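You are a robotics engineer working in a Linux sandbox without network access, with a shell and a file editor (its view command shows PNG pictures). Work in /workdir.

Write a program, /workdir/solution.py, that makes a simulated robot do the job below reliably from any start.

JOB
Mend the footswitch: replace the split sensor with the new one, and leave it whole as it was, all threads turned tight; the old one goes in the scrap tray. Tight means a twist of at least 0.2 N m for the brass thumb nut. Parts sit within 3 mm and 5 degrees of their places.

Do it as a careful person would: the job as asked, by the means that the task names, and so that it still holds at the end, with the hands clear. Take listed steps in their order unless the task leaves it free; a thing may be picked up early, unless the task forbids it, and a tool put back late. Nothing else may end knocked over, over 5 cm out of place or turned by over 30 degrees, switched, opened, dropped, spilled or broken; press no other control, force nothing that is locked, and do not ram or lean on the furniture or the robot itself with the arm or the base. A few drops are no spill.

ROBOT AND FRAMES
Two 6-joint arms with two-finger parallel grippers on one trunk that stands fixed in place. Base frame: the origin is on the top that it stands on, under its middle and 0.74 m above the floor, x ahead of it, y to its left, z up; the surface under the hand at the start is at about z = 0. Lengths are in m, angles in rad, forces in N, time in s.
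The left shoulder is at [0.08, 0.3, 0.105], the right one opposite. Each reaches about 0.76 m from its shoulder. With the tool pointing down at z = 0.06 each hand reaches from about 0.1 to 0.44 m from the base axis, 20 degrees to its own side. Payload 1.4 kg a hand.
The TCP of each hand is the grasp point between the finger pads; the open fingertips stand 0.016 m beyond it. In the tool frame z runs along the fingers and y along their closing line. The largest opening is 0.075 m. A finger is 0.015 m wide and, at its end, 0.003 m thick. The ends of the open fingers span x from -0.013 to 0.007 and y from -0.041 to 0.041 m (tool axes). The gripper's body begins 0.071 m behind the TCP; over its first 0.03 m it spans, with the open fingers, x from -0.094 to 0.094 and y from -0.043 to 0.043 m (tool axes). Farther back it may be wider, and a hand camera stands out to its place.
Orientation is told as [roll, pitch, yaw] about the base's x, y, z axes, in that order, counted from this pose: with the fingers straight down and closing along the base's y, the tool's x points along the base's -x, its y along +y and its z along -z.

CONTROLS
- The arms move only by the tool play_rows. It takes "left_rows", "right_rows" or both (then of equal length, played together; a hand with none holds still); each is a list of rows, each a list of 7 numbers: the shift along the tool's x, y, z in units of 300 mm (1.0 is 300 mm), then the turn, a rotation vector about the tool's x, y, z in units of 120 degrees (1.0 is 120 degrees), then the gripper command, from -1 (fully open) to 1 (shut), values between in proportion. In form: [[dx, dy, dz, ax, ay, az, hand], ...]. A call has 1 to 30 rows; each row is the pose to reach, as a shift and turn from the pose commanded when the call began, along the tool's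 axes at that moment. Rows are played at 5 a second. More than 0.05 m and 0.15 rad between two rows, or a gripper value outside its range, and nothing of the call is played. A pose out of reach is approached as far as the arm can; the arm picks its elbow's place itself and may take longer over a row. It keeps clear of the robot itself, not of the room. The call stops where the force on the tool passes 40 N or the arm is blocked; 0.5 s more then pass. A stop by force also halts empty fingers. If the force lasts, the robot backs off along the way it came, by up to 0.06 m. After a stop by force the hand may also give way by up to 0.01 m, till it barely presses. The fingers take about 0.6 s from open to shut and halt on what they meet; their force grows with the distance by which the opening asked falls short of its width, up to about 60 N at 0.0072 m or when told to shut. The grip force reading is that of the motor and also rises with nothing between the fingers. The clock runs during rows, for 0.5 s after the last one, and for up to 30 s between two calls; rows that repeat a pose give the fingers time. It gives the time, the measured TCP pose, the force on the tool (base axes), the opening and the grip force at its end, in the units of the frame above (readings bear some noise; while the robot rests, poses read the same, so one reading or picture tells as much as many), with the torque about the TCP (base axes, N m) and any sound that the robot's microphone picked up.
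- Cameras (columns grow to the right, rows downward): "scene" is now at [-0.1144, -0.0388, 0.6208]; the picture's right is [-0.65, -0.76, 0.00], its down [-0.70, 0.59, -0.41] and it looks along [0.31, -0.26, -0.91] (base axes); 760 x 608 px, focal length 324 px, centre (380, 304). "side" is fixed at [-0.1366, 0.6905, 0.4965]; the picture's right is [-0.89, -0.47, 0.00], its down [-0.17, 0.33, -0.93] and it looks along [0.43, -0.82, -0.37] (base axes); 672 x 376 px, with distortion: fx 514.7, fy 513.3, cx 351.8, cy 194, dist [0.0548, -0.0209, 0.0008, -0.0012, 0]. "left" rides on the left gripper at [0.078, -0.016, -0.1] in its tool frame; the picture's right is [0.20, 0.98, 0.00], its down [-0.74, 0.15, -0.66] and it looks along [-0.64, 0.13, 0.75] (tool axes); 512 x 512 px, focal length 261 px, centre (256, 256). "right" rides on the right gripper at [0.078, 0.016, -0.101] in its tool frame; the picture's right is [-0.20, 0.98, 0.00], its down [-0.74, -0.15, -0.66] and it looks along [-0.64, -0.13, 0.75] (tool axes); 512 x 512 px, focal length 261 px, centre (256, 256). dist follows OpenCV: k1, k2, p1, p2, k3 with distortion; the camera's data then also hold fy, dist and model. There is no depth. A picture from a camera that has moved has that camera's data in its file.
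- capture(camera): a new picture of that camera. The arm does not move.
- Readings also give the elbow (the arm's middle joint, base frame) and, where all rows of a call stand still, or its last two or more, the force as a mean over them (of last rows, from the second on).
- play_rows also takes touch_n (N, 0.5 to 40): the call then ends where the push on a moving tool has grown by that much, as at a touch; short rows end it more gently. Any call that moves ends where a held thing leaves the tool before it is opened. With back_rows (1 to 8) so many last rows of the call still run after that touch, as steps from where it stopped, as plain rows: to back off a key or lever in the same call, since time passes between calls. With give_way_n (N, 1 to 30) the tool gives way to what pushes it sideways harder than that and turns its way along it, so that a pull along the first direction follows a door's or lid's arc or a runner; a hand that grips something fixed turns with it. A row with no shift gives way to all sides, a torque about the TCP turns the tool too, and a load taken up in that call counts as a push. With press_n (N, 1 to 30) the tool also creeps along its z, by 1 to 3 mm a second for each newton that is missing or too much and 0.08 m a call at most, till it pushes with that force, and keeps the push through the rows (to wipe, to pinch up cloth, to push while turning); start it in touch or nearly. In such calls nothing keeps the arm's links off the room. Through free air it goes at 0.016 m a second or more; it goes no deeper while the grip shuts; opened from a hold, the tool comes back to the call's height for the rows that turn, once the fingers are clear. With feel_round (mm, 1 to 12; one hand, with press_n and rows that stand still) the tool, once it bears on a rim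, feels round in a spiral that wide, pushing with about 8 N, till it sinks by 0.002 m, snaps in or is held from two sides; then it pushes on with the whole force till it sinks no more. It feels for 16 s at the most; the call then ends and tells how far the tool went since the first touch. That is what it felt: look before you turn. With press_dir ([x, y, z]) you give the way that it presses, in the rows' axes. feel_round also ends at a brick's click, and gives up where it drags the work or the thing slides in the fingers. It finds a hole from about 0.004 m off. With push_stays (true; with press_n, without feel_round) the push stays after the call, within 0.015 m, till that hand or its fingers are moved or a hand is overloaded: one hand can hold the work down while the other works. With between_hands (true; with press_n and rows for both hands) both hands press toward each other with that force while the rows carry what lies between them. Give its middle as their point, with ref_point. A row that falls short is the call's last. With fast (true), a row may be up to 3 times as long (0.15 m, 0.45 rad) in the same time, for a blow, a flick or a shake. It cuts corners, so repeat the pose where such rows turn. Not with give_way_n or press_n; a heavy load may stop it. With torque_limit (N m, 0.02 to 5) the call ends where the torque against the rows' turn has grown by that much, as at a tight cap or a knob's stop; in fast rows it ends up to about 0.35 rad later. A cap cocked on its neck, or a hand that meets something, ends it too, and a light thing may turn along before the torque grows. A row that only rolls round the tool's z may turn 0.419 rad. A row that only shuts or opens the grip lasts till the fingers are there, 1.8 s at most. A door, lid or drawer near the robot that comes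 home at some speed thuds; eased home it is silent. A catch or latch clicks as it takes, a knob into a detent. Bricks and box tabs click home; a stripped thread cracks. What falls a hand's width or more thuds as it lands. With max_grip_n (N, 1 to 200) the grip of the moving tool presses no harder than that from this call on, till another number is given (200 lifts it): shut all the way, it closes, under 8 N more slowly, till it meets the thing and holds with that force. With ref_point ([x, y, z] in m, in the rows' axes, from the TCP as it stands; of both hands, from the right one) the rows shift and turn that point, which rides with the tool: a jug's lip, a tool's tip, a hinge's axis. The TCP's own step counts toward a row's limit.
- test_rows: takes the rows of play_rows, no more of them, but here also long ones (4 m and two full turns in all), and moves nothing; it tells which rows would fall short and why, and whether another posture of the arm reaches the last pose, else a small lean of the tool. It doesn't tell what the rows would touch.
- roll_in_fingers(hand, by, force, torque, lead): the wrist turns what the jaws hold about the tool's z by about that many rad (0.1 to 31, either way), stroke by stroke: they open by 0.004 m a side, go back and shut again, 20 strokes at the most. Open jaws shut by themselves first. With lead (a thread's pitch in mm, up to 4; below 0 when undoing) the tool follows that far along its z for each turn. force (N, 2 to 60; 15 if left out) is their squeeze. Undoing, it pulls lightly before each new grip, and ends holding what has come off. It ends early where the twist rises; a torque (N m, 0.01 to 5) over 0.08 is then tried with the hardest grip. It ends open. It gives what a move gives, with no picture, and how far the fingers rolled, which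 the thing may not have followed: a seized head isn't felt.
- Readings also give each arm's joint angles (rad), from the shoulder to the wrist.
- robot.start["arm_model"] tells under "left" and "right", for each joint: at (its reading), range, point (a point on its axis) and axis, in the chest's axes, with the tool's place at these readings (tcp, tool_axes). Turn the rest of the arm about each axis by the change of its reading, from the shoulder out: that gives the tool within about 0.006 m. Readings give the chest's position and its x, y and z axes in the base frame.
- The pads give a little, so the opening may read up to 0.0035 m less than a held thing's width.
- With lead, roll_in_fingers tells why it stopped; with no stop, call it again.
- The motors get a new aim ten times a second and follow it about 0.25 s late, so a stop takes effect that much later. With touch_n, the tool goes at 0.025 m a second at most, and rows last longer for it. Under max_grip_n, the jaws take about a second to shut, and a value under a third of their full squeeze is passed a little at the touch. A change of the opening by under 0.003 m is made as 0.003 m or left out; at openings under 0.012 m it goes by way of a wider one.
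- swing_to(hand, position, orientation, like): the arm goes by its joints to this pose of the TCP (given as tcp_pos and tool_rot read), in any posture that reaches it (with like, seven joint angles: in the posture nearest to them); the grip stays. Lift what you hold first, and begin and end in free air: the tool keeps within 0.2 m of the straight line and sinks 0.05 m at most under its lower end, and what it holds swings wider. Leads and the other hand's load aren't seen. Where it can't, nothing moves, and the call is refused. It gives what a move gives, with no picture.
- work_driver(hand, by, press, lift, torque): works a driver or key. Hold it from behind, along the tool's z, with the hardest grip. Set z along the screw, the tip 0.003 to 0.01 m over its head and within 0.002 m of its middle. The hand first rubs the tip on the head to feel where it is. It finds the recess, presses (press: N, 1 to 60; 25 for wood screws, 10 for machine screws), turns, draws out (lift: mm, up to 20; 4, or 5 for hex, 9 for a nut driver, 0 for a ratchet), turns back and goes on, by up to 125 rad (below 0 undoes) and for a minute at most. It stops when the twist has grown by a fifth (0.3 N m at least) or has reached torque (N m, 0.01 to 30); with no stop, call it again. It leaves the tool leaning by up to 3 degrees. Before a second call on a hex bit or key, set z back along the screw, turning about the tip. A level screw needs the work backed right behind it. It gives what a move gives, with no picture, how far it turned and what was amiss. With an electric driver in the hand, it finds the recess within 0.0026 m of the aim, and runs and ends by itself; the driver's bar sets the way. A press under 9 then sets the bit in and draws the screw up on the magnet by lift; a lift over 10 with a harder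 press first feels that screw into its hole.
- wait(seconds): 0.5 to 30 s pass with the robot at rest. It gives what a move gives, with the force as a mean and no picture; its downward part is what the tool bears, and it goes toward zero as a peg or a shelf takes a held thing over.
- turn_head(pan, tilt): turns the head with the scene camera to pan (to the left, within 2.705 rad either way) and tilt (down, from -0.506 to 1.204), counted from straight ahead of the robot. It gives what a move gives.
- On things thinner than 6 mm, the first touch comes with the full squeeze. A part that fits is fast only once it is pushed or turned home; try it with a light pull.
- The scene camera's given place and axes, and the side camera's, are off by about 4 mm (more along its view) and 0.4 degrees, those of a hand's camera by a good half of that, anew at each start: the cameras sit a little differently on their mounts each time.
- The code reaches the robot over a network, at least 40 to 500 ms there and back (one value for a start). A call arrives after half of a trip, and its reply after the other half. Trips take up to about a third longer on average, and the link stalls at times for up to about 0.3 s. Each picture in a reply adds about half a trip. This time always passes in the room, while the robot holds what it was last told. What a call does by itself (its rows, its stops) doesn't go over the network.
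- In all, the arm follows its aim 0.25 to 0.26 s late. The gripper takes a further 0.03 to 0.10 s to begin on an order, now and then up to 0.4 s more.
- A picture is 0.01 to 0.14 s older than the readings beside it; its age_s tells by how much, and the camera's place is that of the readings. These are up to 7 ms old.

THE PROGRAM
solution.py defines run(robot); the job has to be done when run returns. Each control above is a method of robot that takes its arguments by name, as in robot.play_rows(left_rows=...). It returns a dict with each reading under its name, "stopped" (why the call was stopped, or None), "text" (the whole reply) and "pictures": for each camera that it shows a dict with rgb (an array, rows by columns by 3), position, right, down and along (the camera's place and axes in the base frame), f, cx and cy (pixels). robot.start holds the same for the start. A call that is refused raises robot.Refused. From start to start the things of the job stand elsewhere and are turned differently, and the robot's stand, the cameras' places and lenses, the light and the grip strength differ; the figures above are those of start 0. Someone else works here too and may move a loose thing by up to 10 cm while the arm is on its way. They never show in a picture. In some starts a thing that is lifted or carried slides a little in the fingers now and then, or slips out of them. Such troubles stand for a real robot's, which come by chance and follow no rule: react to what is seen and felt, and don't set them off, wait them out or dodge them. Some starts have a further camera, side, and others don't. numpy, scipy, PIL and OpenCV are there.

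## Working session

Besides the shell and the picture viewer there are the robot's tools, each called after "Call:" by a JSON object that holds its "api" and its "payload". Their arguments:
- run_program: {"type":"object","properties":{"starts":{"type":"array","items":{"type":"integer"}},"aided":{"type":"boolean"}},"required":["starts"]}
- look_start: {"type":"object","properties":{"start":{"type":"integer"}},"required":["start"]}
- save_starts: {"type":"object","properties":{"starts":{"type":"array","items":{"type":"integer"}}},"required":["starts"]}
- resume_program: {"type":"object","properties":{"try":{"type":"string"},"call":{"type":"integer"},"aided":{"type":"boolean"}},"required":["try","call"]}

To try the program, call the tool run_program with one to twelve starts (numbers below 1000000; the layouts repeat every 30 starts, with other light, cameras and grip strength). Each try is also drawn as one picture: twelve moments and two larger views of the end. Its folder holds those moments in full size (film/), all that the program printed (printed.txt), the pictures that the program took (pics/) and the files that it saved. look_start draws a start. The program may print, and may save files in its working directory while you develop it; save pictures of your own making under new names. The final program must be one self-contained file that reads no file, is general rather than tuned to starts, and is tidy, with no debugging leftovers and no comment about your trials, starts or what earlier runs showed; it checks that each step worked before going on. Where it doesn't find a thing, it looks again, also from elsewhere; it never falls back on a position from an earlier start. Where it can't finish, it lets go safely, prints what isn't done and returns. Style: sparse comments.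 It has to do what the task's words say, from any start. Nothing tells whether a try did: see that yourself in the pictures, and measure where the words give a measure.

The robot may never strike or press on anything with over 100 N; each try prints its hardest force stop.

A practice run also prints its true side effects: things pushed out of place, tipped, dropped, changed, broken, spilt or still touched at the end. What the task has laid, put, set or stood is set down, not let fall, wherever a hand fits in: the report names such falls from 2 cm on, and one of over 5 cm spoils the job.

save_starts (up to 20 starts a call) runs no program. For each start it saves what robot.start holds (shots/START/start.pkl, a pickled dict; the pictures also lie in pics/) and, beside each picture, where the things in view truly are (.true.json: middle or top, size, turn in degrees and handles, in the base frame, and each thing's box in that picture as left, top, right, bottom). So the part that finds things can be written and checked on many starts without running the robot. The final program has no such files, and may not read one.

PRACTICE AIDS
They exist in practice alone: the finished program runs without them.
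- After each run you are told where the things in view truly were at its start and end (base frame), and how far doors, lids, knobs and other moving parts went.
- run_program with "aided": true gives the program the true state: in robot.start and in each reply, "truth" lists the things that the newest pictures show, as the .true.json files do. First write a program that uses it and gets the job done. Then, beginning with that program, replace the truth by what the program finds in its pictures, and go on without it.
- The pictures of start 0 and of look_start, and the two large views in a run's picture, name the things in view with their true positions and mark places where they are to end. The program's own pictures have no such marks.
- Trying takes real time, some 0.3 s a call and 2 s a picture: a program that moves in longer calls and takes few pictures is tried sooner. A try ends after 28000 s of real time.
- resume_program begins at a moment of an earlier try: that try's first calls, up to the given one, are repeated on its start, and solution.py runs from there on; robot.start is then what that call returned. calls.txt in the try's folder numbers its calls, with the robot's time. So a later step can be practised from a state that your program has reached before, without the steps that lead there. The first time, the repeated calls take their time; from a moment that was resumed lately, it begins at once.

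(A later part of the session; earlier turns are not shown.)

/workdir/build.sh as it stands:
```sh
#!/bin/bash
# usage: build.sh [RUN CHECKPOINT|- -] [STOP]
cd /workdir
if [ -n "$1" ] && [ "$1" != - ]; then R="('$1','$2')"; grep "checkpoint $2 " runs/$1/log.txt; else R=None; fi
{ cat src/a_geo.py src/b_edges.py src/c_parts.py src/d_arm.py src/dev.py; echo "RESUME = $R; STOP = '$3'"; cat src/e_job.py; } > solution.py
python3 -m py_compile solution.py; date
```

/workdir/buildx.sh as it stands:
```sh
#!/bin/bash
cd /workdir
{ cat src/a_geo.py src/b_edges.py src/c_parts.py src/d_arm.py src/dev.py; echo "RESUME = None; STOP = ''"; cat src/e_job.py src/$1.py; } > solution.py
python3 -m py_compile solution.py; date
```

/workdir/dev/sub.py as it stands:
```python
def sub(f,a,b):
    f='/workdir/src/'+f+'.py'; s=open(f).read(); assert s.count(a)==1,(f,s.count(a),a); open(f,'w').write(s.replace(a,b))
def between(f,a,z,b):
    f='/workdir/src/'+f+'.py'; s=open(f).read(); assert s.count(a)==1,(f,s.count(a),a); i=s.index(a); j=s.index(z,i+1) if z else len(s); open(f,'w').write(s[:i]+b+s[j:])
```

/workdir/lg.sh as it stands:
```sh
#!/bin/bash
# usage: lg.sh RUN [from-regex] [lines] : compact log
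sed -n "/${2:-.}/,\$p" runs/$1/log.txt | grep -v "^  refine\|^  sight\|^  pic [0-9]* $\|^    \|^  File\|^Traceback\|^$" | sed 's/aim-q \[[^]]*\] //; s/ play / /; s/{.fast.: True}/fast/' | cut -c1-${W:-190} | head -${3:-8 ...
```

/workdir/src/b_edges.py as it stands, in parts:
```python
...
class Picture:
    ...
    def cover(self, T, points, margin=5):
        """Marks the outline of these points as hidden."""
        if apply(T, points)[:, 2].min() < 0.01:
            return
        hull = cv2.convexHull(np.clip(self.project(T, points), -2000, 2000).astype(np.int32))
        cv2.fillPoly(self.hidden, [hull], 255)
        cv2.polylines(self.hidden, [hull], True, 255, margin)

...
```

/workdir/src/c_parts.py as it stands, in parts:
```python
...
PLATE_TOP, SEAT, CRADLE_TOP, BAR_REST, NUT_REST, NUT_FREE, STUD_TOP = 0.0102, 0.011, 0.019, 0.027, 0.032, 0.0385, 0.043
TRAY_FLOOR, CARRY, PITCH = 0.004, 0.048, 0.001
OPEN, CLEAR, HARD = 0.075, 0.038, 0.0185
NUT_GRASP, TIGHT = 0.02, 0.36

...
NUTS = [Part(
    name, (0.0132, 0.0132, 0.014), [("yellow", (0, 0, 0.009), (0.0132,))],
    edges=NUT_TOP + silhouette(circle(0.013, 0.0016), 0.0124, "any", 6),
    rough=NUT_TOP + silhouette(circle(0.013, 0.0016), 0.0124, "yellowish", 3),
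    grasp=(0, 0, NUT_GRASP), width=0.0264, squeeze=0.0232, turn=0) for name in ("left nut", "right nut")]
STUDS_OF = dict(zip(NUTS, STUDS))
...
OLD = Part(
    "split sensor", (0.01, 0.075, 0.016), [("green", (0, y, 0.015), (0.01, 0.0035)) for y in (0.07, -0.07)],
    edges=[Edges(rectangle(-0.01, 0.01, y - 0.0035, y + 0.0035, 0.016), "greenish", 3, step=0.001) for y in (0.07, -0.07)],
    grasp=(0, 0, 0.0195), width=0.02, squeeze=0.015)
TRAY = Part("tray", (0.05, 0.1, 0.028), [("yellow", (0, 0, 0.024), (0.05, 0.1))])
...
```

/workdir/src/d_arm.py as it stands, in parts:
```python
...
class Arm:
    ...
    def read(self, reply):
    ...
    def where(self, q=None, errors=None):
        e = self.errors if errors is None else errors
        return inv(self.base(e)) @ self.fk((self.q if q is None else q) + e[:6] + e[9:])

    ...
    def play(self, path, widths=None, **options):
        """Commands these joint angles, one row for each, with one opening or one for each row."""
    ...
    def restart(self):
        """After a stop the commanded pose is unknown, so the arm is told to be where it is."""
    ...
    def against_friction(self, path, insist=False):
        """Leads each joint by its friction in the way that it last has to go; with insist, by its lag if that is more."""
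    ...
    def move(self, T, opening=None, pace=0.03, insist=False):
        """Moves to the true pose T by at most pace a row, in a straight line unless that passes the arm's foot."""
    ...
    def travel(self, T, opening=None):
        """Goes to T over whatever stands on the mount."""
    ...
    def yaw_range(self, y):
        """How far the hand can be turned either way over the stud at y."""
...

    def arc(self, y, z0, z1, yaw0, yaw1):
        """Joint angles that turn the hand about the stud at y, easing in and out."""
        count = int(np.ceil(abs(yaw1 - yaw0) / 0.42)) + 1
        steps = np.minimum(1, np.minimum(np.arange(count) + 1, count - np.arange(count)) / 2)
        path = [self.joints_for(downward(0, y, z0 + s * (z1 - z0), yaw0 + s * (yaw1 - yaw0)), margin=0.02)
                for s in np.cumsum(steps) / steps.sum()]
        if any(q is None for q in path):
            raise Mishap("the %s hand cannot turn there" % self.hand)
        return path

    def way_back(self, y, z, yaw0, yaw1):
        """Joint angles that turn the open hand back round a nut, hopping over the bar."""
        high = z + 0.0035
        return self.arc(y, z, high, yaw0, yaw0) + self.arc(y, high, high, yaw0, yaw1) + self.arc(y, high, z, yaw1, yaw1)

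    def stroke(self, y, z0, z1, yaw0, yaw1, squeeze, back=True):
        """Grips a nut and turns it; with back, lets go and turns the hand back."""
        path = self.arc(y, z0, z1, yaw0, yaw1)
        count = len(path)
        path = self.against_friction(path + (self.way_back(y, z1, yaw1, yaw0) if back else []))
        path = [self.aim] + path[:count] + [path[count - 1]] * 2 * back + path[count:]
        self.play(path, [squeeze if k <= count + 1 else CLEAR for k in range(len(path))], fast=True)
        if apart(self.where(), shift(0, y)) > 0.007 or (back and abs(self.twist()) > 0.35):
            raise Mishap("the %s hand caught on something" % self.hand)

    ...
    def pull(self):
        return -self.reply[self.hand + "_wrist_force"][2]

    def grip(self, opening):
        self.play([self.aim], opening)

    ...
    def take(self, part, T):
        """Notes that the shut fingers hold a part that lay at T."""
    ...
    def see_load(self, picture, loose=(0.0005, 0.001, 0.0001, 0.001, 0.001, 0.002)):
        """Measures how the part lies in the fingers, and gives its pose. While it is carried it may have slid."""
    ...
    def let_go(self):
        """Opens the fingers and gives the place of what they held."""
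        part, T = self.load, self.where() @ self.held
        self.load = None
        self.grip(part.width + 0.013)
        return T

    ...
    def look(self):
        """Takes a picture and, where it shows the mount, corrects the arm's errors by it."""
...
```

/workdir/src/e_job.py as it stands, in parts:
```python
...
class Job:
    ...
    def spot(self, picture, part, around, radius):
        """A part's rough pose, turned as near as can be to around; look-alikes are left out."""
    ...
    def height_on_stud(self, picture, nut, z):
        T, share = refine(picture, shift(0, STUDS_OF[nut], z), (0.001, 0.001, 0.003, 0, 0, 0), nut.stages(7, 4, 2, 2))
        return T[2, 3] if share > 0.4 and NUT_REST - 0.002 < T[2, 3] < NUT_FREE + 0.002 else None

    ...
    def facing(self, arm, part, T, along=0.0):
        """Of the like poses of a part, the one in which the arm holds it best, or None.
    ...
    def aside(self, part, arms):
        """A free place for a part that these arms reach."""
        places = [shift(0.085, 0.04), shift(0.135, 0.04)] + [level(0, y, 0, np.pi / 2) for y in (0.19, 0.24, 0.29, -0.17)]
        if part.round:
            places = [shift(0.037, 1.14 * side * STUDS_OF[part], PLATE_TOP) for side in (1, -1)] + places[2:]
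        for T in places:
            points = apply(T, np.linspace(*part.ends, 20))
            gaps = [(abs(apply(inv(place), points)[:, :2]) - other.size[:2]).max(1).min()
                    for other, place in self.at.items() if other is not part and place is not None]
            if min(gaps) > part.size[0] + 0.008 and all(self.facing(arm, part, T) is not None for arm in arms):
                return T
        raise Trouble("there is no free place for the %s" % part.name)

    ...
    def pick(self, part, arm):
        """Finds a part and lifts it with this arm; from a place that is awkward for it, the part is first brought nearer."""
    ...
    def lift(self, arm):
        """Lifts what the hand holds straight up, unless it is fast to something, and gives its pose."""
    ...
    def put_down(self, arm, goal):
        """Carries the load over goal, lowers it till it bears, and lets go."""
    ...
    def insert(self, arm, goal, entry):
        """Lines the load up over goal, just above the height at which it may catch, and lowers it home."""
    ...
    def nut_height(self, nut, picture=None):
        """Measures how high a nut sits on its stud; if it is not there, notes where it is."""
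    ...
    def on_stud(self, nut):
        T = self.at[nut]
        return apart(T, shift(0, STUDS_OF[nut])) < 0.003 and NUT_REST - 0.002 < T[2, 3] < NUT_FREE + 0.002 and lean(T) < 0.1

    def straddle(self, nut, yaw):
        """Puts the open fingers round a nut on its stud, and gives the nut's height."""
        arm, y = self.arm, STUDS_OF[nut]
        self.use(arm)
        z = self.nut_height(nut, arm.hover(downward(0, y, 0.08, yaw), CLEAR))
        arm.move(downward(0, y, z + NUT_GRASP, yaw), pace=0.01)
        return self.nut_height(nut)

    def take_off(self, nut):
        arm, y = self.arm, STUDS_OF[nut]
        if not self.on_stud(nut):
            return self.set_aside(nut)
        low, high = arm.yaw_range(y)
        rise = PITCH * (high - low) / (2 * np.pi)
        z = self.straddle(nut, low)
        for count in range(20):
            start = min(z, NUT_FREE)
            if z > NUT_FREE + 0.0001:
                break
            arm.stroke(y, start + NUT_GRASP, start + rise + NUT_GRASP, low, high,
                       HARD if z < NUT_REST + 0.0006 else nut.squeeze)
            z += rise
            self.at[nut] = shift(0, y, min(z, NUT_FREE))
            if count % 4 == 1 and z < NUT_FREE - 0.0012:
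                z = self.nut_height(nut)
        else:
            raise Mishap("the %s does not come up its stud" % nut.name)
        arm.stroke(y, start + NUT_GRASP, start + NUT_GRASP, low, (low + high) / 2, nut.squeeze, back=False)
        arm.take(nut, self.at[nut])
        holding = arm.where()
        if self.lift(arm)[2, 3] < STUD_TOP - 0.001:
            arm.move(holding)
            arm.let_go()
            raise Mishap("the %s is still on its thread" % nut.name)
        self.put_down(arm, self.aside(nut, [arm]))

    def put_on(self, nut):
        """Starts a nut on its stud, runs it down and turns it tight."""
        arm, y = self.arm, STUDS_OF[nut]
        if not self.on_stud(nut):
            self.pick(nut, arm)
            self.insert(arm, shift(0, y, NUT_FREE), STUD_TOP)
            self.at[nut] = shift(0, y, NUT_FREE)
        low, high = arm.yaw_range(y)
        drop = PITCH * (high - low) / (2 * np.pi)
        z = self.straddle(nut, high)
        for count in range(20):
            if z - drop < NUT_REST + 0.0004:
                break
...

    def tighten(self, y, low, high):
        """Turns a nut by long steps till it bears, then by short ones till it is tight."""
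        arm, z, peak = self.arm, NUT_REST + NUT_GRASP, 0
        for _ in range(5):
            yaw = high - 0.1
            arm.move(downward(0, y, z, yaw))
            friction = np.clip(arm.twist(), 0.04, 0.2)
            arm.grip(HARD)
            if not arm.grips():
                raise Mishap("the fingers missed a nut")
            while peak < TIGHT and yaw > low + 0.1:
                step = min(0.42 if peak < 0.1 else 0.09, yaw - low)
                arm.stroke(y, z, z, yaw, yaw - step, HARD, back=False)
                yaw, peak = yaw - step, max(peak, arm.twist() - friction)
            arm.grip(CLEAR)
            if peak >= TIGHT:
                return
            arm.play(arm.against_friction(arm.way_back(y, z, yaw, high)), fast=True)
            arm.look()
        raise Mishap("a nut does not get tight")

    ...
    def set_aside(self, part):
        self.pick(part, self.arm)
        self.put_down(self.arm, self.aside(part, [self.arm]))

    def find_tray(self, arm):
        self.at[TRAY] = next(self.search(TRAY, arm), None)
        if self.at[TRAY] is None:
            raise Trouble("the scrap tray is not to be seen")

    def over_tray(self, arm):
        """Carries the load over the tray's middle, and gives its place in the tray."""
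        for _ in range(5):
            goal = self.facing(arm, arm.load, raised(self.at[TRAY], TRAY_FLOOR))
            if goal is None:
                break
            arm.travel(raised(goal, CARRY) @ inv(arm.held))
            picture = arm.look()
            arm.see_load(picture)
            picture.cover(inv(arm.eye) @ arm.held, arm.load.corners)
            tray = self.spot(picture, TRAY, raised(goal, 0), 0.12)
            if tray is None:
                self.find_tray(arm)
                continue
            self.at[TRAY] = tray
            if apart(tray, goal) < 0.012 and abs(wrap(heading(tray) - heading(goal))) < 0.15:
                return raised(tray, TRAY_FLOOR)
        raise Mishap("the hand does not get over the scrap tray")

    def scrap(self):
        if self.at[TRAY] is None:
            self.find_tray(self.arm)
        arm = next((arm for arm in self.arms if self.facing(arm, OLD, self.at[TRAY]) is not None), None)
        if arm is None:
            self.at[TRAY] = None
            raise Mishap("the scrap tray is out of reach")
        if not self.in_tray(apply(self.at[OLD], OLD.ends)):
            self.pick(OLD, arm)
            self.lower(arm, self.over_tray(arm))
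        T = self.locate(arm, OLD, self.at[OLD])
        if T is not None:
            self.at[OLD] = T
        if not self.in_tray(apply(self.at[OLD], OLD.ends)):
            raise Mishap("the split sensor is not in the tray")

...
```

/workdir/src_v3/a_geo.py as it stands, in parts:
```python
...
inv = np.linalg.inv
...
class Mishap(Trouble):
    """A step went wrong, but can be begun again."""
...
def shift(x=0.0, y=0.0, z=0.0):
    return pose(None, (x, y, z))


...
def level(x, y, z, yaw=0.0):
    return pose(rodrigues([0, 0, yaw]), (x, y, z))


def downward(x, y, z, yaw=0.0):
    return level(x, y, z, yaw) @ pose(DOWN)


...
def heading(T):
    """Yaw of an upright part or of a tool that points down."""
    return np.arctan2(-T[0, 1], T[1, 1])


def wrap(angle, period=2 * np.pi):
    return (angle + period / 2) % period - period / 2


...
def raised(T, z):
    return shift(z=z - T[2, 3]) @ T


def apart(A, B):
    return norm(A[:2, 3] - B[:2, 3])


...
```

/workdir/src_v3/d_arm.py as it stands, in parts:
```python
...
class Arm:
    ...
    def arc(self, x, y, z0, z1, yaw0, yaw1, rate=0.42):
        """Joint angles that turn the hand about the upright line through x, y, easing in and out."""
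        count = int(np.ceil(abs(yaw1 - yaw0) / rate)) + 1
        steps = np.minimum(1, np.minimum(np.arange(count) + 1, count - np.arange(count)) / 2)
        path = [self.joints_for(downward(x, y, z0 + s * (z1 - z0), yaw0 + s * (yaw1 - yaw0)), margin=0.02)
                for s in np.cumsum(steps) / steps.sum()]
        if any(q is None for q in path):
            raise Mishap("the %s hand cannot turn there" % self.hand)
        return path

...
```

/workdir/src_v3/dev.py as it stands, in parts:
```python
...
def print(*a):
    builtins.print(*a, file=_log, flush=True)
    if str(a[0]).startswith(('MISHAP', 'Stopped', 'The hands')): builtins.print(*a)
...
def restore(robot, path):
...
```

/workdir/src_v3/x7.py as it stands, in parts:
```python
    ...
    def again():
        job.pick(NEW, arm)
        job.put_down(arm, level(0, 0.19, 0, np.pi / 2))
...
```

```bash
cd /workdir; cat > src/x9.py <<'EOF'

def run(robot):
    job = restore(robot, '/workdir/runs/021_start138/cp_undo0.pkl')
    arm, nut = job.arm, NUTS[1]
    arm.read(robot.start); arm.restart(); arm.opening = CLEAR
    arm.look()
    y = STUDS_OF[nut]
    low, high = arm.yaw_range(y)
    z = job.nut_height(nut); print('z', z, low, high)
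    arm.move(downward(0, y, 0.058, low))
    arm.grip(nut.squeeze)
    for dz in (0.002, 0.004, 0.006, 0.008, 0.010):
        arm.move(downward(0, y, 0.058 + dz, low))
        arm.look()
        print([ (t['centre'], t['yaw'], t['foot_top_z']) for t in arm.robot.last_truth if 'nut' in t['name']])
EOF
./buildx.sh x9
```

```text
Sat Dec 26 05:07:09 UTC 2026
```

Call:
{"api": "resume_program", "payload": {"try": "021_start138", "call": 59, "aided": true}}

```text
start 138: the program ran to its end; ended at 208 s after 15 calls; force stops 0; side effects: sensor nut1 is still touched; picture: runs/022_start138/film.png
truly, at the start (base frame, m): sensor middle [0.249, 0.412, 0.008], turned 37.0 degrees; red pressure bar middle [0.207, 0.06, 0.037], turned -90.0 degrees; brass thumb nut middle [0.207, 0.157, 0.039], turned -90.0 degrees; brass thumb nut middle [0.207, -0.037, 0.039], turned -90.0 degrees; split sensor middle [0.207, 0.06, 0.019], turned -90.0 degrees; scrap tray top [0.204, -0.195, 0.004], turned -88.0 degrees; footswitch leaflet middle [0.433, -0.245, 0.133], turned -75.0 degrees; teal t-shirt middle [0.48, 0.184, 0.046], its own corners (two of the hem, then the upper outer ends) [[0.579, 0.141, 0.002], [0.547, 0.16, 0.002], [0.577, 0.223, 0.031], [0.576, 0.21, 0.004]], the middle of its top edge [0.422, 0.205, 0.079], 13% lying open; scrap tray middle [0.204, -0.195, 0.014], turned -88.0 degrees; blue lead middle [0.294, -0.545, 0.003]; blue jack plug middle [0.167, -0.523, 0.007], turned 94.0 degrees; green lead middle [0.294, 0.57, 0.003]; sensor mount middle [0.207, 0.06, 0.022], turned -90.0 degrees; blue jack plug middle [0.167, -0.567, 0.007], turned -94.0 degrees; empty drink can middle [0.002, -0.12, 0.058], turned -15.0 degrees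; green jack plug middle [0.167, 0.548, 0.007], turned -101.0 degrees
truly, at the end (base frame, m): sensor middle [0.249, 0.412, 0.008], turned 37.0 degrees; red pressure bar middle [0.207, 0.061, 0.037], turned -90.0 degrees; brass thumb nut middle [0.244, 0.171, 0.018], turned 25.0 degrees; brass thumb nut middle [0.207, -0.036, 0.051], turned -41.0 degrees; split sensor middle [0.207, 0.06, 0.019], turned -90.0 degrees; scrap tray top [0.204, -0.195, 0.004], turned -88.0 degrees; sensor mount middle [0.207, 0.06, 0.022], turned -90.0 degrees; footswitch leaflet middle [0.433, -0.245, 0.133], turned -75.0 degrees; scrap tray middle [0.204, -0.195, 0.014], turned -88.0 degrees; empty drink can middle [0.002, -0.12, 0.058], turned -15.0 degrees; blue lead middle [0.294, -0.545, 0.003]; blue jack plug middle [0.167, -0.523, 0.007], turned 94.0 degrees; blue jack plug middle [0.167, -0.567, 0.007], turned -94.0 degrees; teal t-shirt middle [0.48, 0.184, 0.046], its own corners (two of the hem, then the upper outer ends) [[0.579, 0.141, 0.002], [0.547, 0.16, 0.002], [0.577, 0.223, 0.031], [0.576, 0.21, 0.004]], the middle of its top edge [0.422, 0.205, 0.079], 13% lying open
```

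```bash
cd /workdir; ./lg.sh 022_start138
```

```text
  199s l 0 restart [0.4 -99.0 64.8|1.3 0.2 175.0] w37.4 F [-0.1, 1.1, -0.1] M 0.02 G 0.0  
  pic 0 brass thumb nut [0.207, -0.037, 0.045] yaw -41.0 tilt 0 z [0.038, 0.052]
  pic 1 brass thumb nut [0.207, -0.037, 0.045] yaw -41.0 tilt 0 z [0.038, 0.052]
z 0.036424836859242846 -3.2272779005642693 0.9727220994357315
  201s l 1  [-0.5 -97.5 58.8|0.1 0.1 175.0] w37.4 F [0.9, -0.6, 1.3] M -0.04 G 0.1  
  202s l 1  [-0.3 -97.6 58.6|0.2 0.1 174.9] w25.2 F [0.1, 0.7, 1.1] M 0.0 G 21.1  
  203s l 1  [1.4 -96.8 59.1|0.1 0.1 175.2] w25.2 F [-0.7, -0.2, -1.1] M -0.01 G 21.5  
  pic 2 brass thumb nut [0.207, -0.037, 0.045] yaw -41.0 tilt 0 z [0.038, 0.052]
[([0.244, 0.171, 0.018], 25.0, [0.011, 0.025]), ([0.207, -0.037, 0.045], -41.0, [0.038, 0.052])]
  204s l 1  [0.2 -97.2 59.1|-0.0 0.0 175.0] w25.2 F [-0.2, -0.7, -1.7] M 0.03 G 21.7  
  pic 3 brass thumb nut [0.207, -0.037, 0.045] yaw -41.0 tilt 0 z [0.038, 0.052]
[([0.244, 0.171, 0.018], 25.0, [0.011, 0.025]), ([0.207, -0.037, 0.045], -41.0, [0.038, 0.052])]
  206s l 1  [0.2 -96.8 60.5|-0.0 0.1 175.0] w25.2 F [0.1, -1.2, -1.3] M 0.0 G 21.2  
  pic 4 brass thumb nut [0.207, -0.037, 0.047] yaw -41.0 tilt 0 z [0.04, 0.054]
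[([0.244, 0.171, 0.018], 25.0, [0.011, 0.025]), ([0.207, -0.037, 0.047], -41.0, [0.04, 0.054])]
  207s l 1  [-0.2 -96.8 62.5|-0.2 -0.0 175.1] w25.2 F [0.4, -0.3, -1.9] M -0.01 G 21.2  
  pic 5 brass thumb nut [0.207, -0.036, 0.049] yaw -41.0 tilt 0 z [0.042, 0.056]
[([0.244, 0.171, 0.018], 25.0, [0.011, 0.025]), ([0.207, -0.036, 0.049], -41.0, [0.042, 0.056])]
  208s l 1  [-0.6 -96.4 65.0|-0.2 -0.0 175.1] w25.2 F [-0.9, -1.0, -0.8] M -0.02 G 21.2  
  pic 6 brass thumb nut [0.207, -0.036, 0.051] yaw -41.0 tilt 0 z [0.044, 0.058]
[([0.244, 0.171, 0.018], 25.0, [0.011, 0.025]), ([0.207, -0.036, 0.051], -41.0, [0.044, 0.058])]
```

```bash
cd /workdir; cp -r src src_v4; cat > /tmp/e1.py <<'EOF'
exec(open('/workdir/dev/sub.py').read())
between('e_job', '    def take_off(self, nut):', '    def tighten(self, y, low, high):', '''    def take_off(self, nut):
        """Runs a nut up its stud by quick strokes, counting its way, and pulls it off by slow ones."""
        arm, y = self.arm, STUDS_OF[nut]
        if not self.on_stud(nut):
            return self.set_aside(nut)
        low, high = arm.yaw_range(y)
        rise = PITCH * (high - low) / (2 * np.pi)
        z = max(self.straddle(nut, low), NUT_REST)
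        for count in range(24):
            if z + rise < THREAD_END - 0.0007:
                arm.stroke(y, z + NUT_GRASP, z + rise + NUT_GRASP, low, high, HARD if count == 0 else nut.squeeze)
            elif self.pull_off(nut, z, low, high):
                self.lift(arm)
                return self.put_down(arm, self.aside(nut, [arm]))
            z = min(z + rise, THREAD_END)
            if count % 4 == 1:
                z = min(z, self.nut_height(nut) + HEIGHT_DOUBT)
            self.at[nut] = shift(0, y, z)
        raise Mishap("the %s does not come up its stud" % nut.name)

    def pull_off(self, nut, z, low, high):
        """Turns a nut under a light pull. Tells if it came off; if not, it is let go again."""
        arm, y, pulled = self.arm, STUDS_OF[nut], z + NUT_GRASP + 0.005
        arm.grip(nut.squeeze)
        before = arm.take(nut, shift(0, y, z))
        arm.move(downward(0, y, pulled, low))
        arm.stroke(y, pulled, pulled, low, high, nut.squeeze, back=False, rate=0.2)
        arm.move(downward(0, y, pulled + 0.004, high))
        if arm.see_load(arm.look())[2, 3] > before[2, 3] + 0.0035:
            return True
        arm.move(downward(0, y, z + NUT_GRASP, high))
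        arm.let_go()
        arm.play(arm.against_friction(arm.way_back(y, z + NUT_GRASP, high, low)), fast=True)
        return False

    def put_on(self, nut):
        """Starts a nut on its stud, runs it down and turns it tight."""
        arm, y, z = self.arm, STUDS_OF[nut], NUT_REST
        if not self.on_stud(nut):
            self.pick(nut, arm)
            self.insert(arm, shift(0, y, NUT_FREE), STUD_TOP)
            self.at[nut], z = shift(0, y, NUT_FREE), THREAD_END
        low, high = arm.yaw_range(y)
        drop = PITCH * (high - low) / (2 * np.pi)
        z = max(z, self.straddle(nut, high) - HEIGHT_DOUBT)
        for count in range(20):
            if z - drop < NUT_REST + 0.001:
                break
            arm.stroke(y, z + NUT_GRASP - 0.001, z - drop + NUT_GRASP - 0.001, high, low, nut.squeeze)
            z -= drop
            if count % 3 == 2:
                z = max(z, self.nut_height(nut) - HEIGHT_DOUBT)
            self.at[nut] = shift(0, y, z)
        else:
            raise Mishap("the %s does not run down its stud" % nut.name)
        self.tighten(y, low, high)
        if self.nut_height(nut) > NUT_REST + 0.0025:
            raise Mishap("the %s is tight before it is down" % nut.name)
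        arm.rise()

''')
sub('e_job', 'for _ in range(5):\n            yaw = high - 0.1', 'for _ in range(7):\n            yaw = high - 0.1')
sub('e_job', 'share > 0.4 and NUT_REST - 0.002 < T[2, 3] < NUT_FREE + 0.002', 'share > 0.4 and NUT_REST - 0.003 < T[2, 3] < NUT_FREE + 0.0025')
sub('e_job', '< 0.003 and NUT_REST - 0.002 < T[2, 3] < NUT_FREE + 0.002 and', '< 0.003 and NUT_REST - 0.003 < T[2, 3] < NUT_FREE + 0.0025 and')
sub('c_parts', 'NUT_GRASP, TIGHT = 0.02, 0.36', 'NUT_GRASP, THREAD_END, HEIGHT_DOUBT, TIGHT = 0.02, 0.038, 0.0015, 0.36')
sub('d_arm', 'def arc(self, y, z0, z1, yaw0, yaw1):', 'def arc(self, y, z0, z1, yaw0, yaw1, rate=0.42):')
sub('d_arm', 'abs(yaw1 - yaw0) / 0.42)', 'abs(yaw1 - yaw0) / rate)')
sub('d_arm', 'squeeze, back=True):', 'squeeze, back=True, rate=0.42):')
sub('d_arm', 'path = self.arc(y, z0, z1, yaw0, yaw1)\n', 'path = self.arc(y, z0, z1, yaw0, yaw1, rate)\n')
sub('e_job', '''places = [shift(0.085, 0.04), shift(0.135, 0.04)] + [level(0, y, 0, np.pi / 2) for y in (0.19, 0.24, 0.29, -0.17)]
        if part.round:
            places = [shift(0.037, 1.14 * side * STUDS_OF[part], PLATE_TOP) for side in (1, -1)] + places[2:]
''', '''places = [level(0, y, 0, np.pi / 2) for y in (0.19, 0.24, 0.29, -0.17)]
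        if part.round:
            places = [shift(0.037, 1.14 * side * STUDS_OF[part], PLATE_TOP) for side in (1, -1)] + places
        else:
            places = [shift(x, y) for y in (0.04, -0.04, 0.1) for x in (0.085, 0.135)] + places + [shift(0.085, -0.1)]
''')
between('e_job', '    def over_tray(self, arm):', '        if arm is None:', '''    def place_in_tray(self, arm):
        """The place nearest to the tray's middle to which the arm can bring the split sensor, or None."""
        for x, y, yaw in sorted(itertools.product((0, 1, -1), repeat=3), key=norm):
            T = self.facing(arm, OLD, raised(self.at[TRAY], TRAY_FLOOR) @ level(0.014 * x, 0.012 * y, 0, 0.17 * yaw))
            if T is not None:
                return T
        return None

    def over_tray(self, arm):
        """Carries the split sensor over the tray, and gives its place in it."""
        goal = self.place_in_tray(arm)
        for _ in range(5):
            if goal is None:
                break
            arm.travel(raised(goal, CARRY) @ inv(arm.held))
            picture = arm.look()
            T = arm.see_load(picture)
            picture.cover(inv(arm.eye) @ arm.held, OLD.corners)
            tray = self.spot(picture, TRAY, self.at[TRAY], 0.12)
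            if tray is None:
                self.find_tray(arm)
            else:
                self.at[TRAY] = tray
            goal = self.place_in_tray(arm)
            if tray is not None and goal is not None and apart(T, goal) < 0.02 and abs(wrap(heading(T) - heading(goal))) < 0.25:
                return goal
        raise Mishap("the hand does not get over the scrap tray")

    def scrap(self):
        if self.at[TRAY] is None:
            self.find_tray(self.arm)
        arm = next((arm for arm in self.arms if self.place_in_tray(arm) is not None), None)
''')
EOF
python3 /tmp/e1.py; grep -n "TRAY" src/e_job.py | head -40; ./build.sh 021_start138 undo0
```

```text
9:        self.at = {BAR: shift(z=BAR_REST), OLD: shift(z=SEAT), NEW: None, TRAY: None,
40:        for part in (NEW, TRAY):
73:        return TRAY_FLOOR if self.in_tray([(x, y, 0)]) else 0.0
76:        tray = self.at[TRAY]
77:        return tray is not None and (abs(apply(inv(tray), points)[:, :2]) < TRAY.size[:2]).all()
84:        if part in NUTS or part is TRAY:
90:        if share < {OLD: 0.22, TRAY: 0.3}.get(part, 0.45):
461:        self.at[TRAY] = next(self.search(TRAY, arm), None)
462:        if self.at[TRAY] is None:
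468:            T = self.facing(arm, OLD, raised(self.at[TRAY], TRAY_FLOOR) @ level(0.014 * x, 0.012 * y, 0, 0.17 * yaw))
483:            tray = self.spot(picture, TRAY, self.at[TRAY], 0.12)
487:                self.at[TRAY] = tray
494:        if self.at[TRAY] is None:
498:            self.at[TRAY] = None
=== checkpoint undo0 call 35 sim 103.9 real 185
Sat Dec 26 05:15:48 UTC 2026
```

```bash
cd /workdir; python3 - <<'EOF'
exec(open('/workdir/dev/sub.py').read())
sub('e_job', 'tray = self.spot(picture, TRAY, self.at[TRAY], 0.12)', 'tray = self.spot(picture, TRAY, raised(self.at[TRAY], 0), 0.12)')
EOF
./build.sh 021_start138 undo0
```

```text
=== checkpoint undo0 call 35 sim 103.9 real 185
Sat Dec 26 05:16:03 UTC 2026
```

Call:
{"api": "resume_program", "payload": {"try": "021_start138", "call": 35, "aided": true}}

```text
start 138: the program ran to its end; ended at 567 s after 284 calls; force stops 0; side effects: none; picture: runs/023_start138/film.png
truly, at the start (base frame, m): sensor middle [0.249, 0.412, 0.008], turned 37.0 degrees; red pressure bar middle [0.207, 0.06, 0.037], turned -90.0 degrees; brass thumb nut middle [0.207, 0.157, 0.039], turned -90.0 degrees; brass thumb nut middle [0.207, -0.037, 0.039], turned -90.0 degrees; split sensor middle [0.207, 0.06, 0.019], turned -90.0 degrees; scrap tray top [0.204, -0.195, 0.004], turned -88.0 degrees; footswitch leaflet middle [0.433, -0.245, 0.133], turned -75.0 degrees; teal t-shirt middle [0.48, 0.184, 0.046], its own corners (two of the hem, then the upper outer ends) [[0.579, 0.141, 0.002], [0.547, 0.16, 0.002], [0.577, 0.223, 0.031], [0.576, 0.21, 0.004]], the middle of its top edge [0.422, 0.205, 0.079], 13% lying open; scrap tray middle [0.204, -0.195, 0.014], turned -88.0 degrees;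 blue lead middle [0.294, -0.545, 0.003]; blue jack plug middle [0.167, -0.523, 0.007], turned 94.0 degrees; green lead middle [0.294, 0.57, 0.003]; sensor mount middle [0.207, 0.06, 0.022], turned -90.0 degrees; blue jack plug middle [0.167, -0.567, 0.007], turned -94.0 degrees; empty drink can middle [0.002, -0.12, 0.058], turned -15.0 degrees; green jack plug middle [0.167, 0.548, 0.007], turned -101.0 degrees
truly, at the end (base frame, m): sensor middle [0.206, 0.061, 0.019], turned -90.0 degrees; red pressure bar middle [0.207, 0.061, 0.037], turned -90.0 degrees; brass thumb nut middle [0.206, 0.157, 0.039], turned -20.0 degrees; brass thumb nut middle [0.206, -0.037, 0.039], turned 129.0 degrees; split sensor middle [0.204, -0.2, 0.012], turned -86.0 degrees; scrap tray top [0.204, -0.195, 0.004], turned -88.0 degrees; footswitch leaflet middle [0.433, -0.245, 0.133], turned -75.0 degrees; blue jack plug middle [0.167, -0.523, 0.007], turned 94.0 degrees; blue lead middle [0.294, -0.545, 0.003]; scrap tray middle [0.204, -0.195, 0.014], turned -88.0 degrees; green lead middle [0.294, 0.57, 0.003]; green jack plug middle [0.167, 0.548, 0.007], turned -101.0 degrees; blue jack plug middle [0.167, -0.567, 0.007], turned -94.0 degrees; green jack plug middle [0.167, 0.592, 0.007], turned -111.0 degrees; teal t-shirt middle [0.48, 0.184, 0.046], its own corners (two of the hem, then the upper outer ends) [[0.579, 0.141, 0.002], [0.547, 0.16, 0.002], [0.577, 0.223, 0.031], [0.576, 0.21, 0.004]], the middle of its top edge [0.422, 0.205, 0.079], 13% lying open; yellow jack plug middle [0.167, 0.618, 0.007], turned -114.0 degrees
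```

```bash
cd /workdir; W=150 ./lg.sh 023_start138 . 50; echo ...; W=150 ./lg.sh 023_start138 "checkpoint nut0" 100 | grep -v "held\|spot\|miss\|pic" | tail -48; cat summ.py
```

```text
  109s l 24  [-1.0 -99.2 80.5|0.3 -0.0 174.9] w38.9 F [-0.6, 3.5, -0.9] M 0.06 G 0.0  
  111s l 3  [-0.2 -96.8 52.9|-0.1 -0.0 175.1] w38.9 F [0.2, 0.7, 1.4] M 0.01 G 0.1  
  118s l 29 fast [0.1 -96.5 49.5|-0.5 -0.1 175.1] w37.8 F [0.1, -1.1, 1.2] M 0.03 G 0.0  
  126s l 29 fast [-0.9 -95.7 50.1|-0.3 -0.4 175.0] w37.8 F [-0.6, -1.8, 0.6] M 0.03 G 0.1  
  133s l 29 fast [0.5 -95.1 51.1|-0.7 0.2 175.2] w38.2 F [0.5, -0.7, -0.4] M 0.04 G 0.0  
  140s l 29 fast [-1.2 -95.3 50.2|-0.6 -0.7 175.0] w37.8 F [-1.9, 0.4, -0.1] M 0.05 G 0.0  
  147s l 29 fast [1.4 -96.6 53.0|-0.5 0.2 174.9] w37.8 F [0.7, -0.2, -0.5] M -0.02 G 0.0  
  154s l 29 fast [-0.9 -96.1 54.1|-0.2 -0.5 175.1] w38.2 F [-0.1, -1.1, 2.0] M 0.02 G 0.1  
  161s l 29 fast [0.2 -96.5 54.0|-0.5 0.2 175.0] w37.8 F [-0.9, -0.6, 0.1] M 0.0 G 0.1  
  162s l 1  [0.3 -96.9 54.0|-0.3 0.1 174.9] w25.9 F [-1.5, 0.2, 0.2] M 0.04 G 31.6  
  pic 4 brass thumb nut [0.207, -0.037, 0.044] yaw 153.0 tilt 0 z [0.037, 0.051]
  held [0.1 0.3 -2.7|0.1 0.0 0.0] 0.71 [-0.4 -97.1 36.6|-0.0 0.3 -95.2]
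  163s l 1  [-0.3 -96.8 54.3|-0.3 -0.2 175.0] w25.9 F [0.0, 0.2, -6.5] M -0.03 G 31.7  
  169s l 24 fast [-1.3 -96.7 53.8|0.6 -0.7 55.3] w25.9 F [1.9, -1.6, -2.4] M -0.05 G 30.7  
  170s l 1  [0.4 -95.6 54.2|0.7 -0.6 55.6] w25.9 F [-0.4, -2.6, -7.5] M -0.05 G 30.3  
  pic 5 brass thumb nut [0.207, -0.037, 0.045] yaw 33.0 tilt 0 z [0.038, 0.052]
  held [0.1 0.3 -2.7|0.1 0.0 0.0] 0.65 [0.1 -97.1 38.4|-0.6 -0.6 145.6]
  171s l 1  [-0.0 -97.9 55.1|-0.1 0.2 55.6] w25.9 F [1.4, -3.6, 0.1] M 0.0 G 30.8  
  172s l 1  [-1.1 -95.8 54.5|0.3 -0.1 55.7] w40.0 F [-0.2, -1.3, 0.0] M -0.02 G 0.1  
  175s l 14 fast [-0.6 -95.7 53.5|-0.5 -0.3 175.1] w40.0 F [0.4, -0.9, 0.4] M -0.01 G 0.0  
  176s l 1  [-0.9 -99.1 53.5|0.3 -0.3 174.9] w25.2 F [-0.4, -1.0, -0.3] M 0.06 G 22.6  
  pic 6 brass thumb nut [0.207, -0.037, 0.045] yaw 32.0 tilt 0 z [0.038, 0.052]
  held [0.0 0.0 -5.5|-0.2 0.0 -0.0] 0.82 [-0.4 -97.5 37.3|0.0 0.1 -95.1]
  178s l 1  [-1.2 -97.2 52.5|-0.2 -0.3 174.8] w25.2 F [0.7, -2.3, -7.8] M -0.05 G 22.1  
  183s l 24 fast [-0.5 -97.8 59.3|-0.1 -0.1 55.2] w25.2 F [0.7, -1.1, -1.8] M -0.01 G 21.7  
  184s l 1  [-0.8 -95.5 63.1|0.6 0.0 56.0] w25.2 F [-0.8, 0.0, -2.0] M -0.02 G 21.4  
  pic 7 brass thumb nut [0.206, -0.036, 0.057] yaw -87.0 tilt 1 z [0.05, 0.064]
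  held [-0.1 0.8 -3.5|-0.7 -0.0 -0.0] 0.7 [-0.7 -95.8 49.2|1.0 -0.5 146.0]
  pic 8 brass thumb nut [0.206, -0.036, 0.057] yaw -87.0 tilt 1 z [0.05, 0.064]
  held [-0.1 0.8 -3.5|-0.7 -0.0 -0.0] 0.68 [-0.5 -95.8 49.2|1.1 -0.5 146.0]
  190s l 19  [35.7 -110.1 65.2|-0.0 -0.7 -60.1] w25.2 F [0.8, -0.9, 0.3] M -0.01 G 21.9  
  pic 9 brass thumb nut [0.244, -0.047, 0.056] yaw 157.0 tilt 1 z [0.049, 0.063]
  held [-0.0 0.9 -3.5|-0.7 -0.0 -0.0] 0.61 [38.3 -108.6 47.8|0.2 -0.2 30.6]
  191s l 3  [35.7 -110.6 35.7|0.0 -0.8 -59.9] w25.2 F [0.5, 0.1, 0.0] M 0.0 G 21.8  
  192s l 1  [37.5 -109.2 30.0|0.1 -0.9 -60.1] w25.2 F [0.4, -0.5, 0.0] M -0.01 G 21.9  
  193s l 1  [35.3 -110.3 27.6|-0.1 -0.9 -60.3] w25.2 F [1.6, -1.0, 6.0] M -0.05 G 21.8  
  194s l 1  [32.2 -112.1 27.9|-1.0 -0.9 -60.0] w39.2 F [0.5, -0.5, 2.8] M -0.03 G 0.0  
  196s l 6  [32.2 -111.9 77.8|-1.2 -0.7 -60.0] w39.2 F [0.8, 0.1, -1.1] M 0.01 G 0.2  
=== checkpoint undo1 call 71 sim 195.7 real 269
  197s l 5  [-0.3 28.2 100.3|0.0 -0.2 -89.9] w24.1 F [-0.1, -2.0, 1.0] M 0.03 G 0.1  
  spot bar [0.0 0.0 27.0|0.0 0.0 0.0] 0.85
  200s l 3  [-2.2 27.7 68.5|-0.1 0.2 -90.2] w24.1 F [0.1, 0.2, 1.3] M -0.03 G 0.0  
  spot bar [0.1 -0.5 27.0|0.0 0.0 0.0] 0.83
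  202s l 2  [-0.9 26.8 52.4|-0.4 0.2 -90.1] w24.1 F [0.3, -0.7, 0.8] M 0.06 G 0.1  
  203s l 1  [-0.9 27.4 50.7|-0.1 0.2 -90.3] w11.5 F [0.1, -0.2, 1.8] M -0.01 G 38.9  
  pic 12 red pressure bar [0.206, 0.06, 0.037] yaw -90.0 tilt 1 z [0.027, 0.047]
  held [0.1 0.5 -1.7|0.1 0.0 -0.1] 0.71 [-0.6 -0.9 26.8|0.0 0.1 -0.2]
  204s l 2  [-0.1 27.5 56.9|-0.0 0.4 -90.2] w11.5 F [0.7, -0.7, -1.9] M 0.02 G 39.0  
  205s l 2  [-1.1 29.5 70.4|-0.2 0.4 -90.4] w11.5 F [-0.5, -1.1, -2.3] M 0.01 G 39.0  
  pic 13 red pressure bar [0.204, 0.062, 0.056] yaw -90.0 tilt 1 z [0.046, 0.066]
...
  468s l 29 fast [-0.9 -96.6 54.5|0.2 -0.3 55.5] w38.2 F [1.0, -0.9, -0.1] M -0.03 G 0.0  
  476s l 29 fast [-3.1 -97.8 55.5|0.6 0.1 55.4] w38.2 F [0.3, -0.5, 0.4] M -0.04 G 0.1  
  483s l 29 fast [-1.6 -96.5 51.7|0.4 -0.5 55.6] w38.2 F [-0.4, 1.2, 0.5] M -0.03 G 0.1  
  490s l 29 fast [-3.1 -96.6 52.4|0.6 0.2 55.5] w37.8 F [-0.1, 0.7, -0.4] M -0.03 G 0.2  
  497s l 29 fast [-0.7 -97.6 52.4|0.1 -0.4 55.5] w38.2 F [0.2, -0.8, -0.6] M -0.02 G 0.1  
  504s l 29 fast [-2.9 -96.8 50.9|0.5 -0.0 55.4] w37.8 F [-1.2, 1.8, -0.3] M -0.03 G 0.0  
  511s l 29 fast [-0.5 -96.9 50.6|0.3 -0.5 55.5] w38.5 F [1.0, 0.0, 2.0] M -0.02 G 0.0  
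  512s l 1  [0.3 -98.5 53.9|-0.1 -0.0 50.2] w38.5 F [-1.5, 1.2, 1.2] M 0.05 G 0.0  
  513s l 1  [0.3 -98.5 54.0|-0.2 0.1 49.8] w25.6 F [-2.0, 2.5, -0.2] M 0.07 G 54.3  
  514s l 3 fast [0.2 -97.5 54.0|-0.1 -0.1 26.1] w25.6 F [-1.9, 1.6, 0.2] M 0.04 G 54.9  
  516s l 3 fast [-1.6 -97.9 54.1|-0.3 0.1 1.8] w25.6 F [-0.4, 3.8, 0.4] M 0.06 G 54.4  
  517s l 3 fast [-1.4 -97.6 54.3|-0.2 -0.1 -22.3] w25.6 F [0.1, 1.4, 0.0] M 0.06 G 54.7  
  518s l 3 fast [-1.4 -97.3 54.5|-0.1 -0.0 -46.1] w25.6 F [-0.9, 3.0, -0.5] M 0.06 G 53.8  
  520s l 4 fast [-0.5 -97.5 54.8|0.0 -0.4 -70.5] w25.6 F [0.4, 1.6, 0.0] M 0.05 G 54.2  
  521s l 3 fast [0.1 -97.9 55.3|0.2 -0.2 -94.4] w25.6 F [2.6, -5.4, 2.0] M 0.04 G 54.0  
  522s l 4 fast [-0.0 -98.2 55.3|0.4 -0.1 -118.3] w25.6 F [0.4, -2.4, 2.5] M 0.06 G 53.8  
  524s l 3 fast [0.2 -98.7 55.3|0.7 -0.0 -142.6] w25.6 F [1.8, -2.3, 0.6] M 0.09 G 54.2  
  525s l 3 fast [0.4 -98.9 55.2|0.7 0.4 -166.7] w25.6 F [1.1, 0.0, 2.1] M 0.07 G 54.8  
  526s l 3 fast [1.2 -98.5 54.9|0.5 0.7 175.3] w25.6 F [0.0, -0.4, 1.1] M 0.05 G 54.5  
  527s l 1  [1.7 -97.6 54.5|0.4 0.6 175.3] w37.4 F [-0.6, -0.7, 0.1] M 0.02 G 0.0  
  531s l 14 fast [-2.4 -97.3 50.8|0.6 0.1 55.2] w37.4 F [1.0, 0.0, 2.7] M 0.02 G 0.0  
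  532s l 1  [-0.9 -96.4 53.8|-0.1 -0.0 50.2] w37.4 F [-2.3, 2.1, -0.9] M 0.05 G 0.1  
  533s l 1  [0.6 -97.1 53.8|-0.4 0.2 49.7] w25.6 F [-1.4, 1.7, -0.2] M -0.01 G 54.4  
  535s l 3 fast [0.4 -96.8 53.6|-0.3 -0.1 25.6] w25.6 F [-3.8, 3.6, -0.7] M 0.1 G 54.3  
  536s l 3 fast [-1.1 -97.7 53.8|-0.2 -0.0 1.4] w25.6 F [-2.2, 3.6, -0.2] M 0.02 G 54.0  
  537s l 3 fast [-0.8 -97.7 54.1|-0.2 -0.2 -22.2] w25.6 F [-1.4, 4.5, -0.4] M 0.08 G 53.7  
  538s l 3 fast [-0.5 -97.5 54.4|-0.2 -0.2 -46.0] w25.2 F [-0.7, 2.0, 0.4] M 0.06 G 53.6  
  540s l 4 fast [-0.7 -98.0 54.6|0.0 -0.4 -70.3] w25.2 F [-0.2, 1.9, -0.1] M 0.02 G 53.7  
  541s l 3 fast [-0.3 -98.4 55.1|0.3 -0.3 -94.3] w25.2 F [2.1, -3.5, 1.8] M 0.05 G 53.6  
  542s l 4 fast [-0.3 -98.7 55.2|0.3 0.1 -118.2] w25.2 F [1.4, -2.0, 2.6] M 0.07 G 52.9  
  544s l 3 fast [-0.5 -98.6 55.0|0.4 -0.1 -142.5] w25.2 F [0.3, -0.2, -0.4] M 0.06 G 53.0  
  545s l 3 fast [-0.3 -98.9 55.0|0.3 0.3 -166.2] w25.2 F [1.7, -0.7, 2.9] M 0.05 G 52.9  
  546s l 3 fast [1.0 -98.0 54.8|0.4 0.5 175.7] w25.2 F [-0.2, -1.4, 1.5] M 0.06 G 53.1  
  547s l 1  [0.9 -97.5 53.8|0.2 0.4 175.1] w38.2 F [0.1, -1.2, 0.6] M 0.05 G 0.0  
  550s l 14 fast [-2.1 -97.6 51.2|0.5 0.1 55.3] w38.2 F [1.2, -1.0, 1.6] M -0.01 G 0.0  
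  552s l 1  [-0.9 -95.6 52.4|0.0 -0.1 50.1] w38.2 F [-1.0, -0.4, 0.1] M 0.02 G 0.1  
  553s l 1  [0.6 -97.4 52.4|-0.5 -0.3 49.9] w25.6 F [-0.9, 2.5, -0.7] M 0.04 G 54.7  
  554s l 3 fast [0.6 -97.2 52.1|-0.3 -0.2 26.5] w25.6 F [-2.7, 1.7, -0.3] M 0.15 G 54.4  
  555s l 3 fast [-1.0 -98.0 52.6|-0.1 -0.2 22.0] w25.6 F [-0.5, 1.7, -0.1] M 0.17 G 54.4  
  556s l 3 fast [-0.5 -97.6 52.4|-0.0 0.0 17.8] w25.6 F [-2.3, 0.2, 0.4] M 0.26 G 54.6  
  558s l 3 fast [-1.2 -98.2 52.8|-0.0 0.1 13.2] w25.6 F [-0.8, 1.5, 0.2] M 0.31 G 54.5  
  559s l 3 fast [-1.2 -98.2 52.7|-0.1 0.2 8.5] w25.6 F [-1.6, 1.2, -0.6] M 0.42 G 54.9  
  560s l 1  [-2.9 -98.6 53.6|0.0 0.1 5.3] w37.8 F [0.2, 0.7, 0.3] M 0.03 G 0.2  
  562s l 3  [-5.5 -97.4 79.6|0.6 0.4 5.2] w37.8 F [-0.3, -0.5, -0.1] M -0.04 G 0.1  
=== checkpoint nut1 call 316 sim 561.5 real 914
  562s r 1  [49.1 -432.5 125.5|0.2 0.0 -19.3] w38.5 F [0.5, -0.8, -0.2] M -0.02 G 0.1  
  566s l 15  [70.4 304.3 124.4|0.0 -0.1 17.2] w74.9 F [-2.2, -1.3, -1.3] M 0.06 G 0.0  
  567s r 1  [48.1 -431.3 125.2|-0.1 0.1 -18.6] w74.9 F [0.3, -1.6, 0.8] M -0.01 G 0.1  
import json,glob,pickle
for s in range(30):
    th={}
    for f in sorted(glob.glob(f'shots/{s}/pics/*.true.json')):
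        for t in json.load(open(f))['things']:
            c=t.get('centre',t.get('top'))
            th[(t['name'],tuple(c))]=t
    d=pickle.load(open(f'shots/{s}/start.pkl','rb'))
    print('==',s,list(d['pictures']),d['head pan, tilt'],d['pictures']['scene']['position'],d['pictures']['scene']['f'],d['pictures']['right']['f'],d['chest position'])
    oth=[]
    for (n,c),t in sorted(th.items()):
        if n in('sensor','red pressure bar','brass thumb nut','split sensor','scrap tray','sensor mount') or 'sensor' in n or 'nut' in n or 'bar' in n:
            print('   ',n,c,t.get('size'),t.get('yaw'),t.get('tilt'))
        else: oth.append((n,c[:2]))
    print('    oth',[o for o in oth if 'jack' not in o[0]])
```

```bash
cd /workdir; python3 - <<'EOF'
exec(open('/workdir/dev/sub.py').read())
between('e_job', '        arm, y, pulled = self.arm, STUDS_OF[nut], z + NUT_GRASP + 0.005', '        arm.move(downward(0, y, pulled, low))', '''        arm, y = self.arm, STUDS_OF[nut]
        arm.move(downward(0, y, z + NUT_GRASP, low))
        arm.grip(nut.squeeze)
        before = arm.take(nut, shift(0, y, z))
        pulled = arm.where()[2, 3] + 0.005
''')
sub('e_job', '''        arm.move(downward(0, y, z + NUT_GRASP, high))
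        arm.let_go()''', '''        arm.move(downward(0, y, pulled - 0.004, high))
        arm.let_go()''')
EOF
./build.sh; sed -n '/def pull_off/,/def put_on/p' src/e_job.py
```

```text
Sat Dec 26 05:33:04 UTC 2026
    def pull_off(self, nut, z, low, high):
        """Turns a nut under a light pull. Tells if it came off; if not, it is let go again."""
        arm, y = self.arm, STUDS_OF[nut]
        arm.move(downward(0, y, z + NUT_GRASP, low))
        arm.grip(nut.squeeze)
        before = arm.take(nut, shift(0, y, z))
        pulled = arm.where()[2, 3] + 0.005
        arm.move(downward(0, y, pulled, low))
        arm.stroke(y, pulled, pulled, low, high, nut.squeeze, back=False, rate=0.2)
        arm.move(downward(0, y, pulled + 0.004, high))
        if arm.see_load(arm.look())[2, 3] > before[2, 3] + 0.0035:
            return True
        arm.move(downward(0, y, pulled - 0.004, high))
        arm.let_go()
        arm.play(arm.against_friction(arm.way_back(y, z + NUT_GRASP, high, low)), fast=True)
        return False

    def put_on(self, nut):
```

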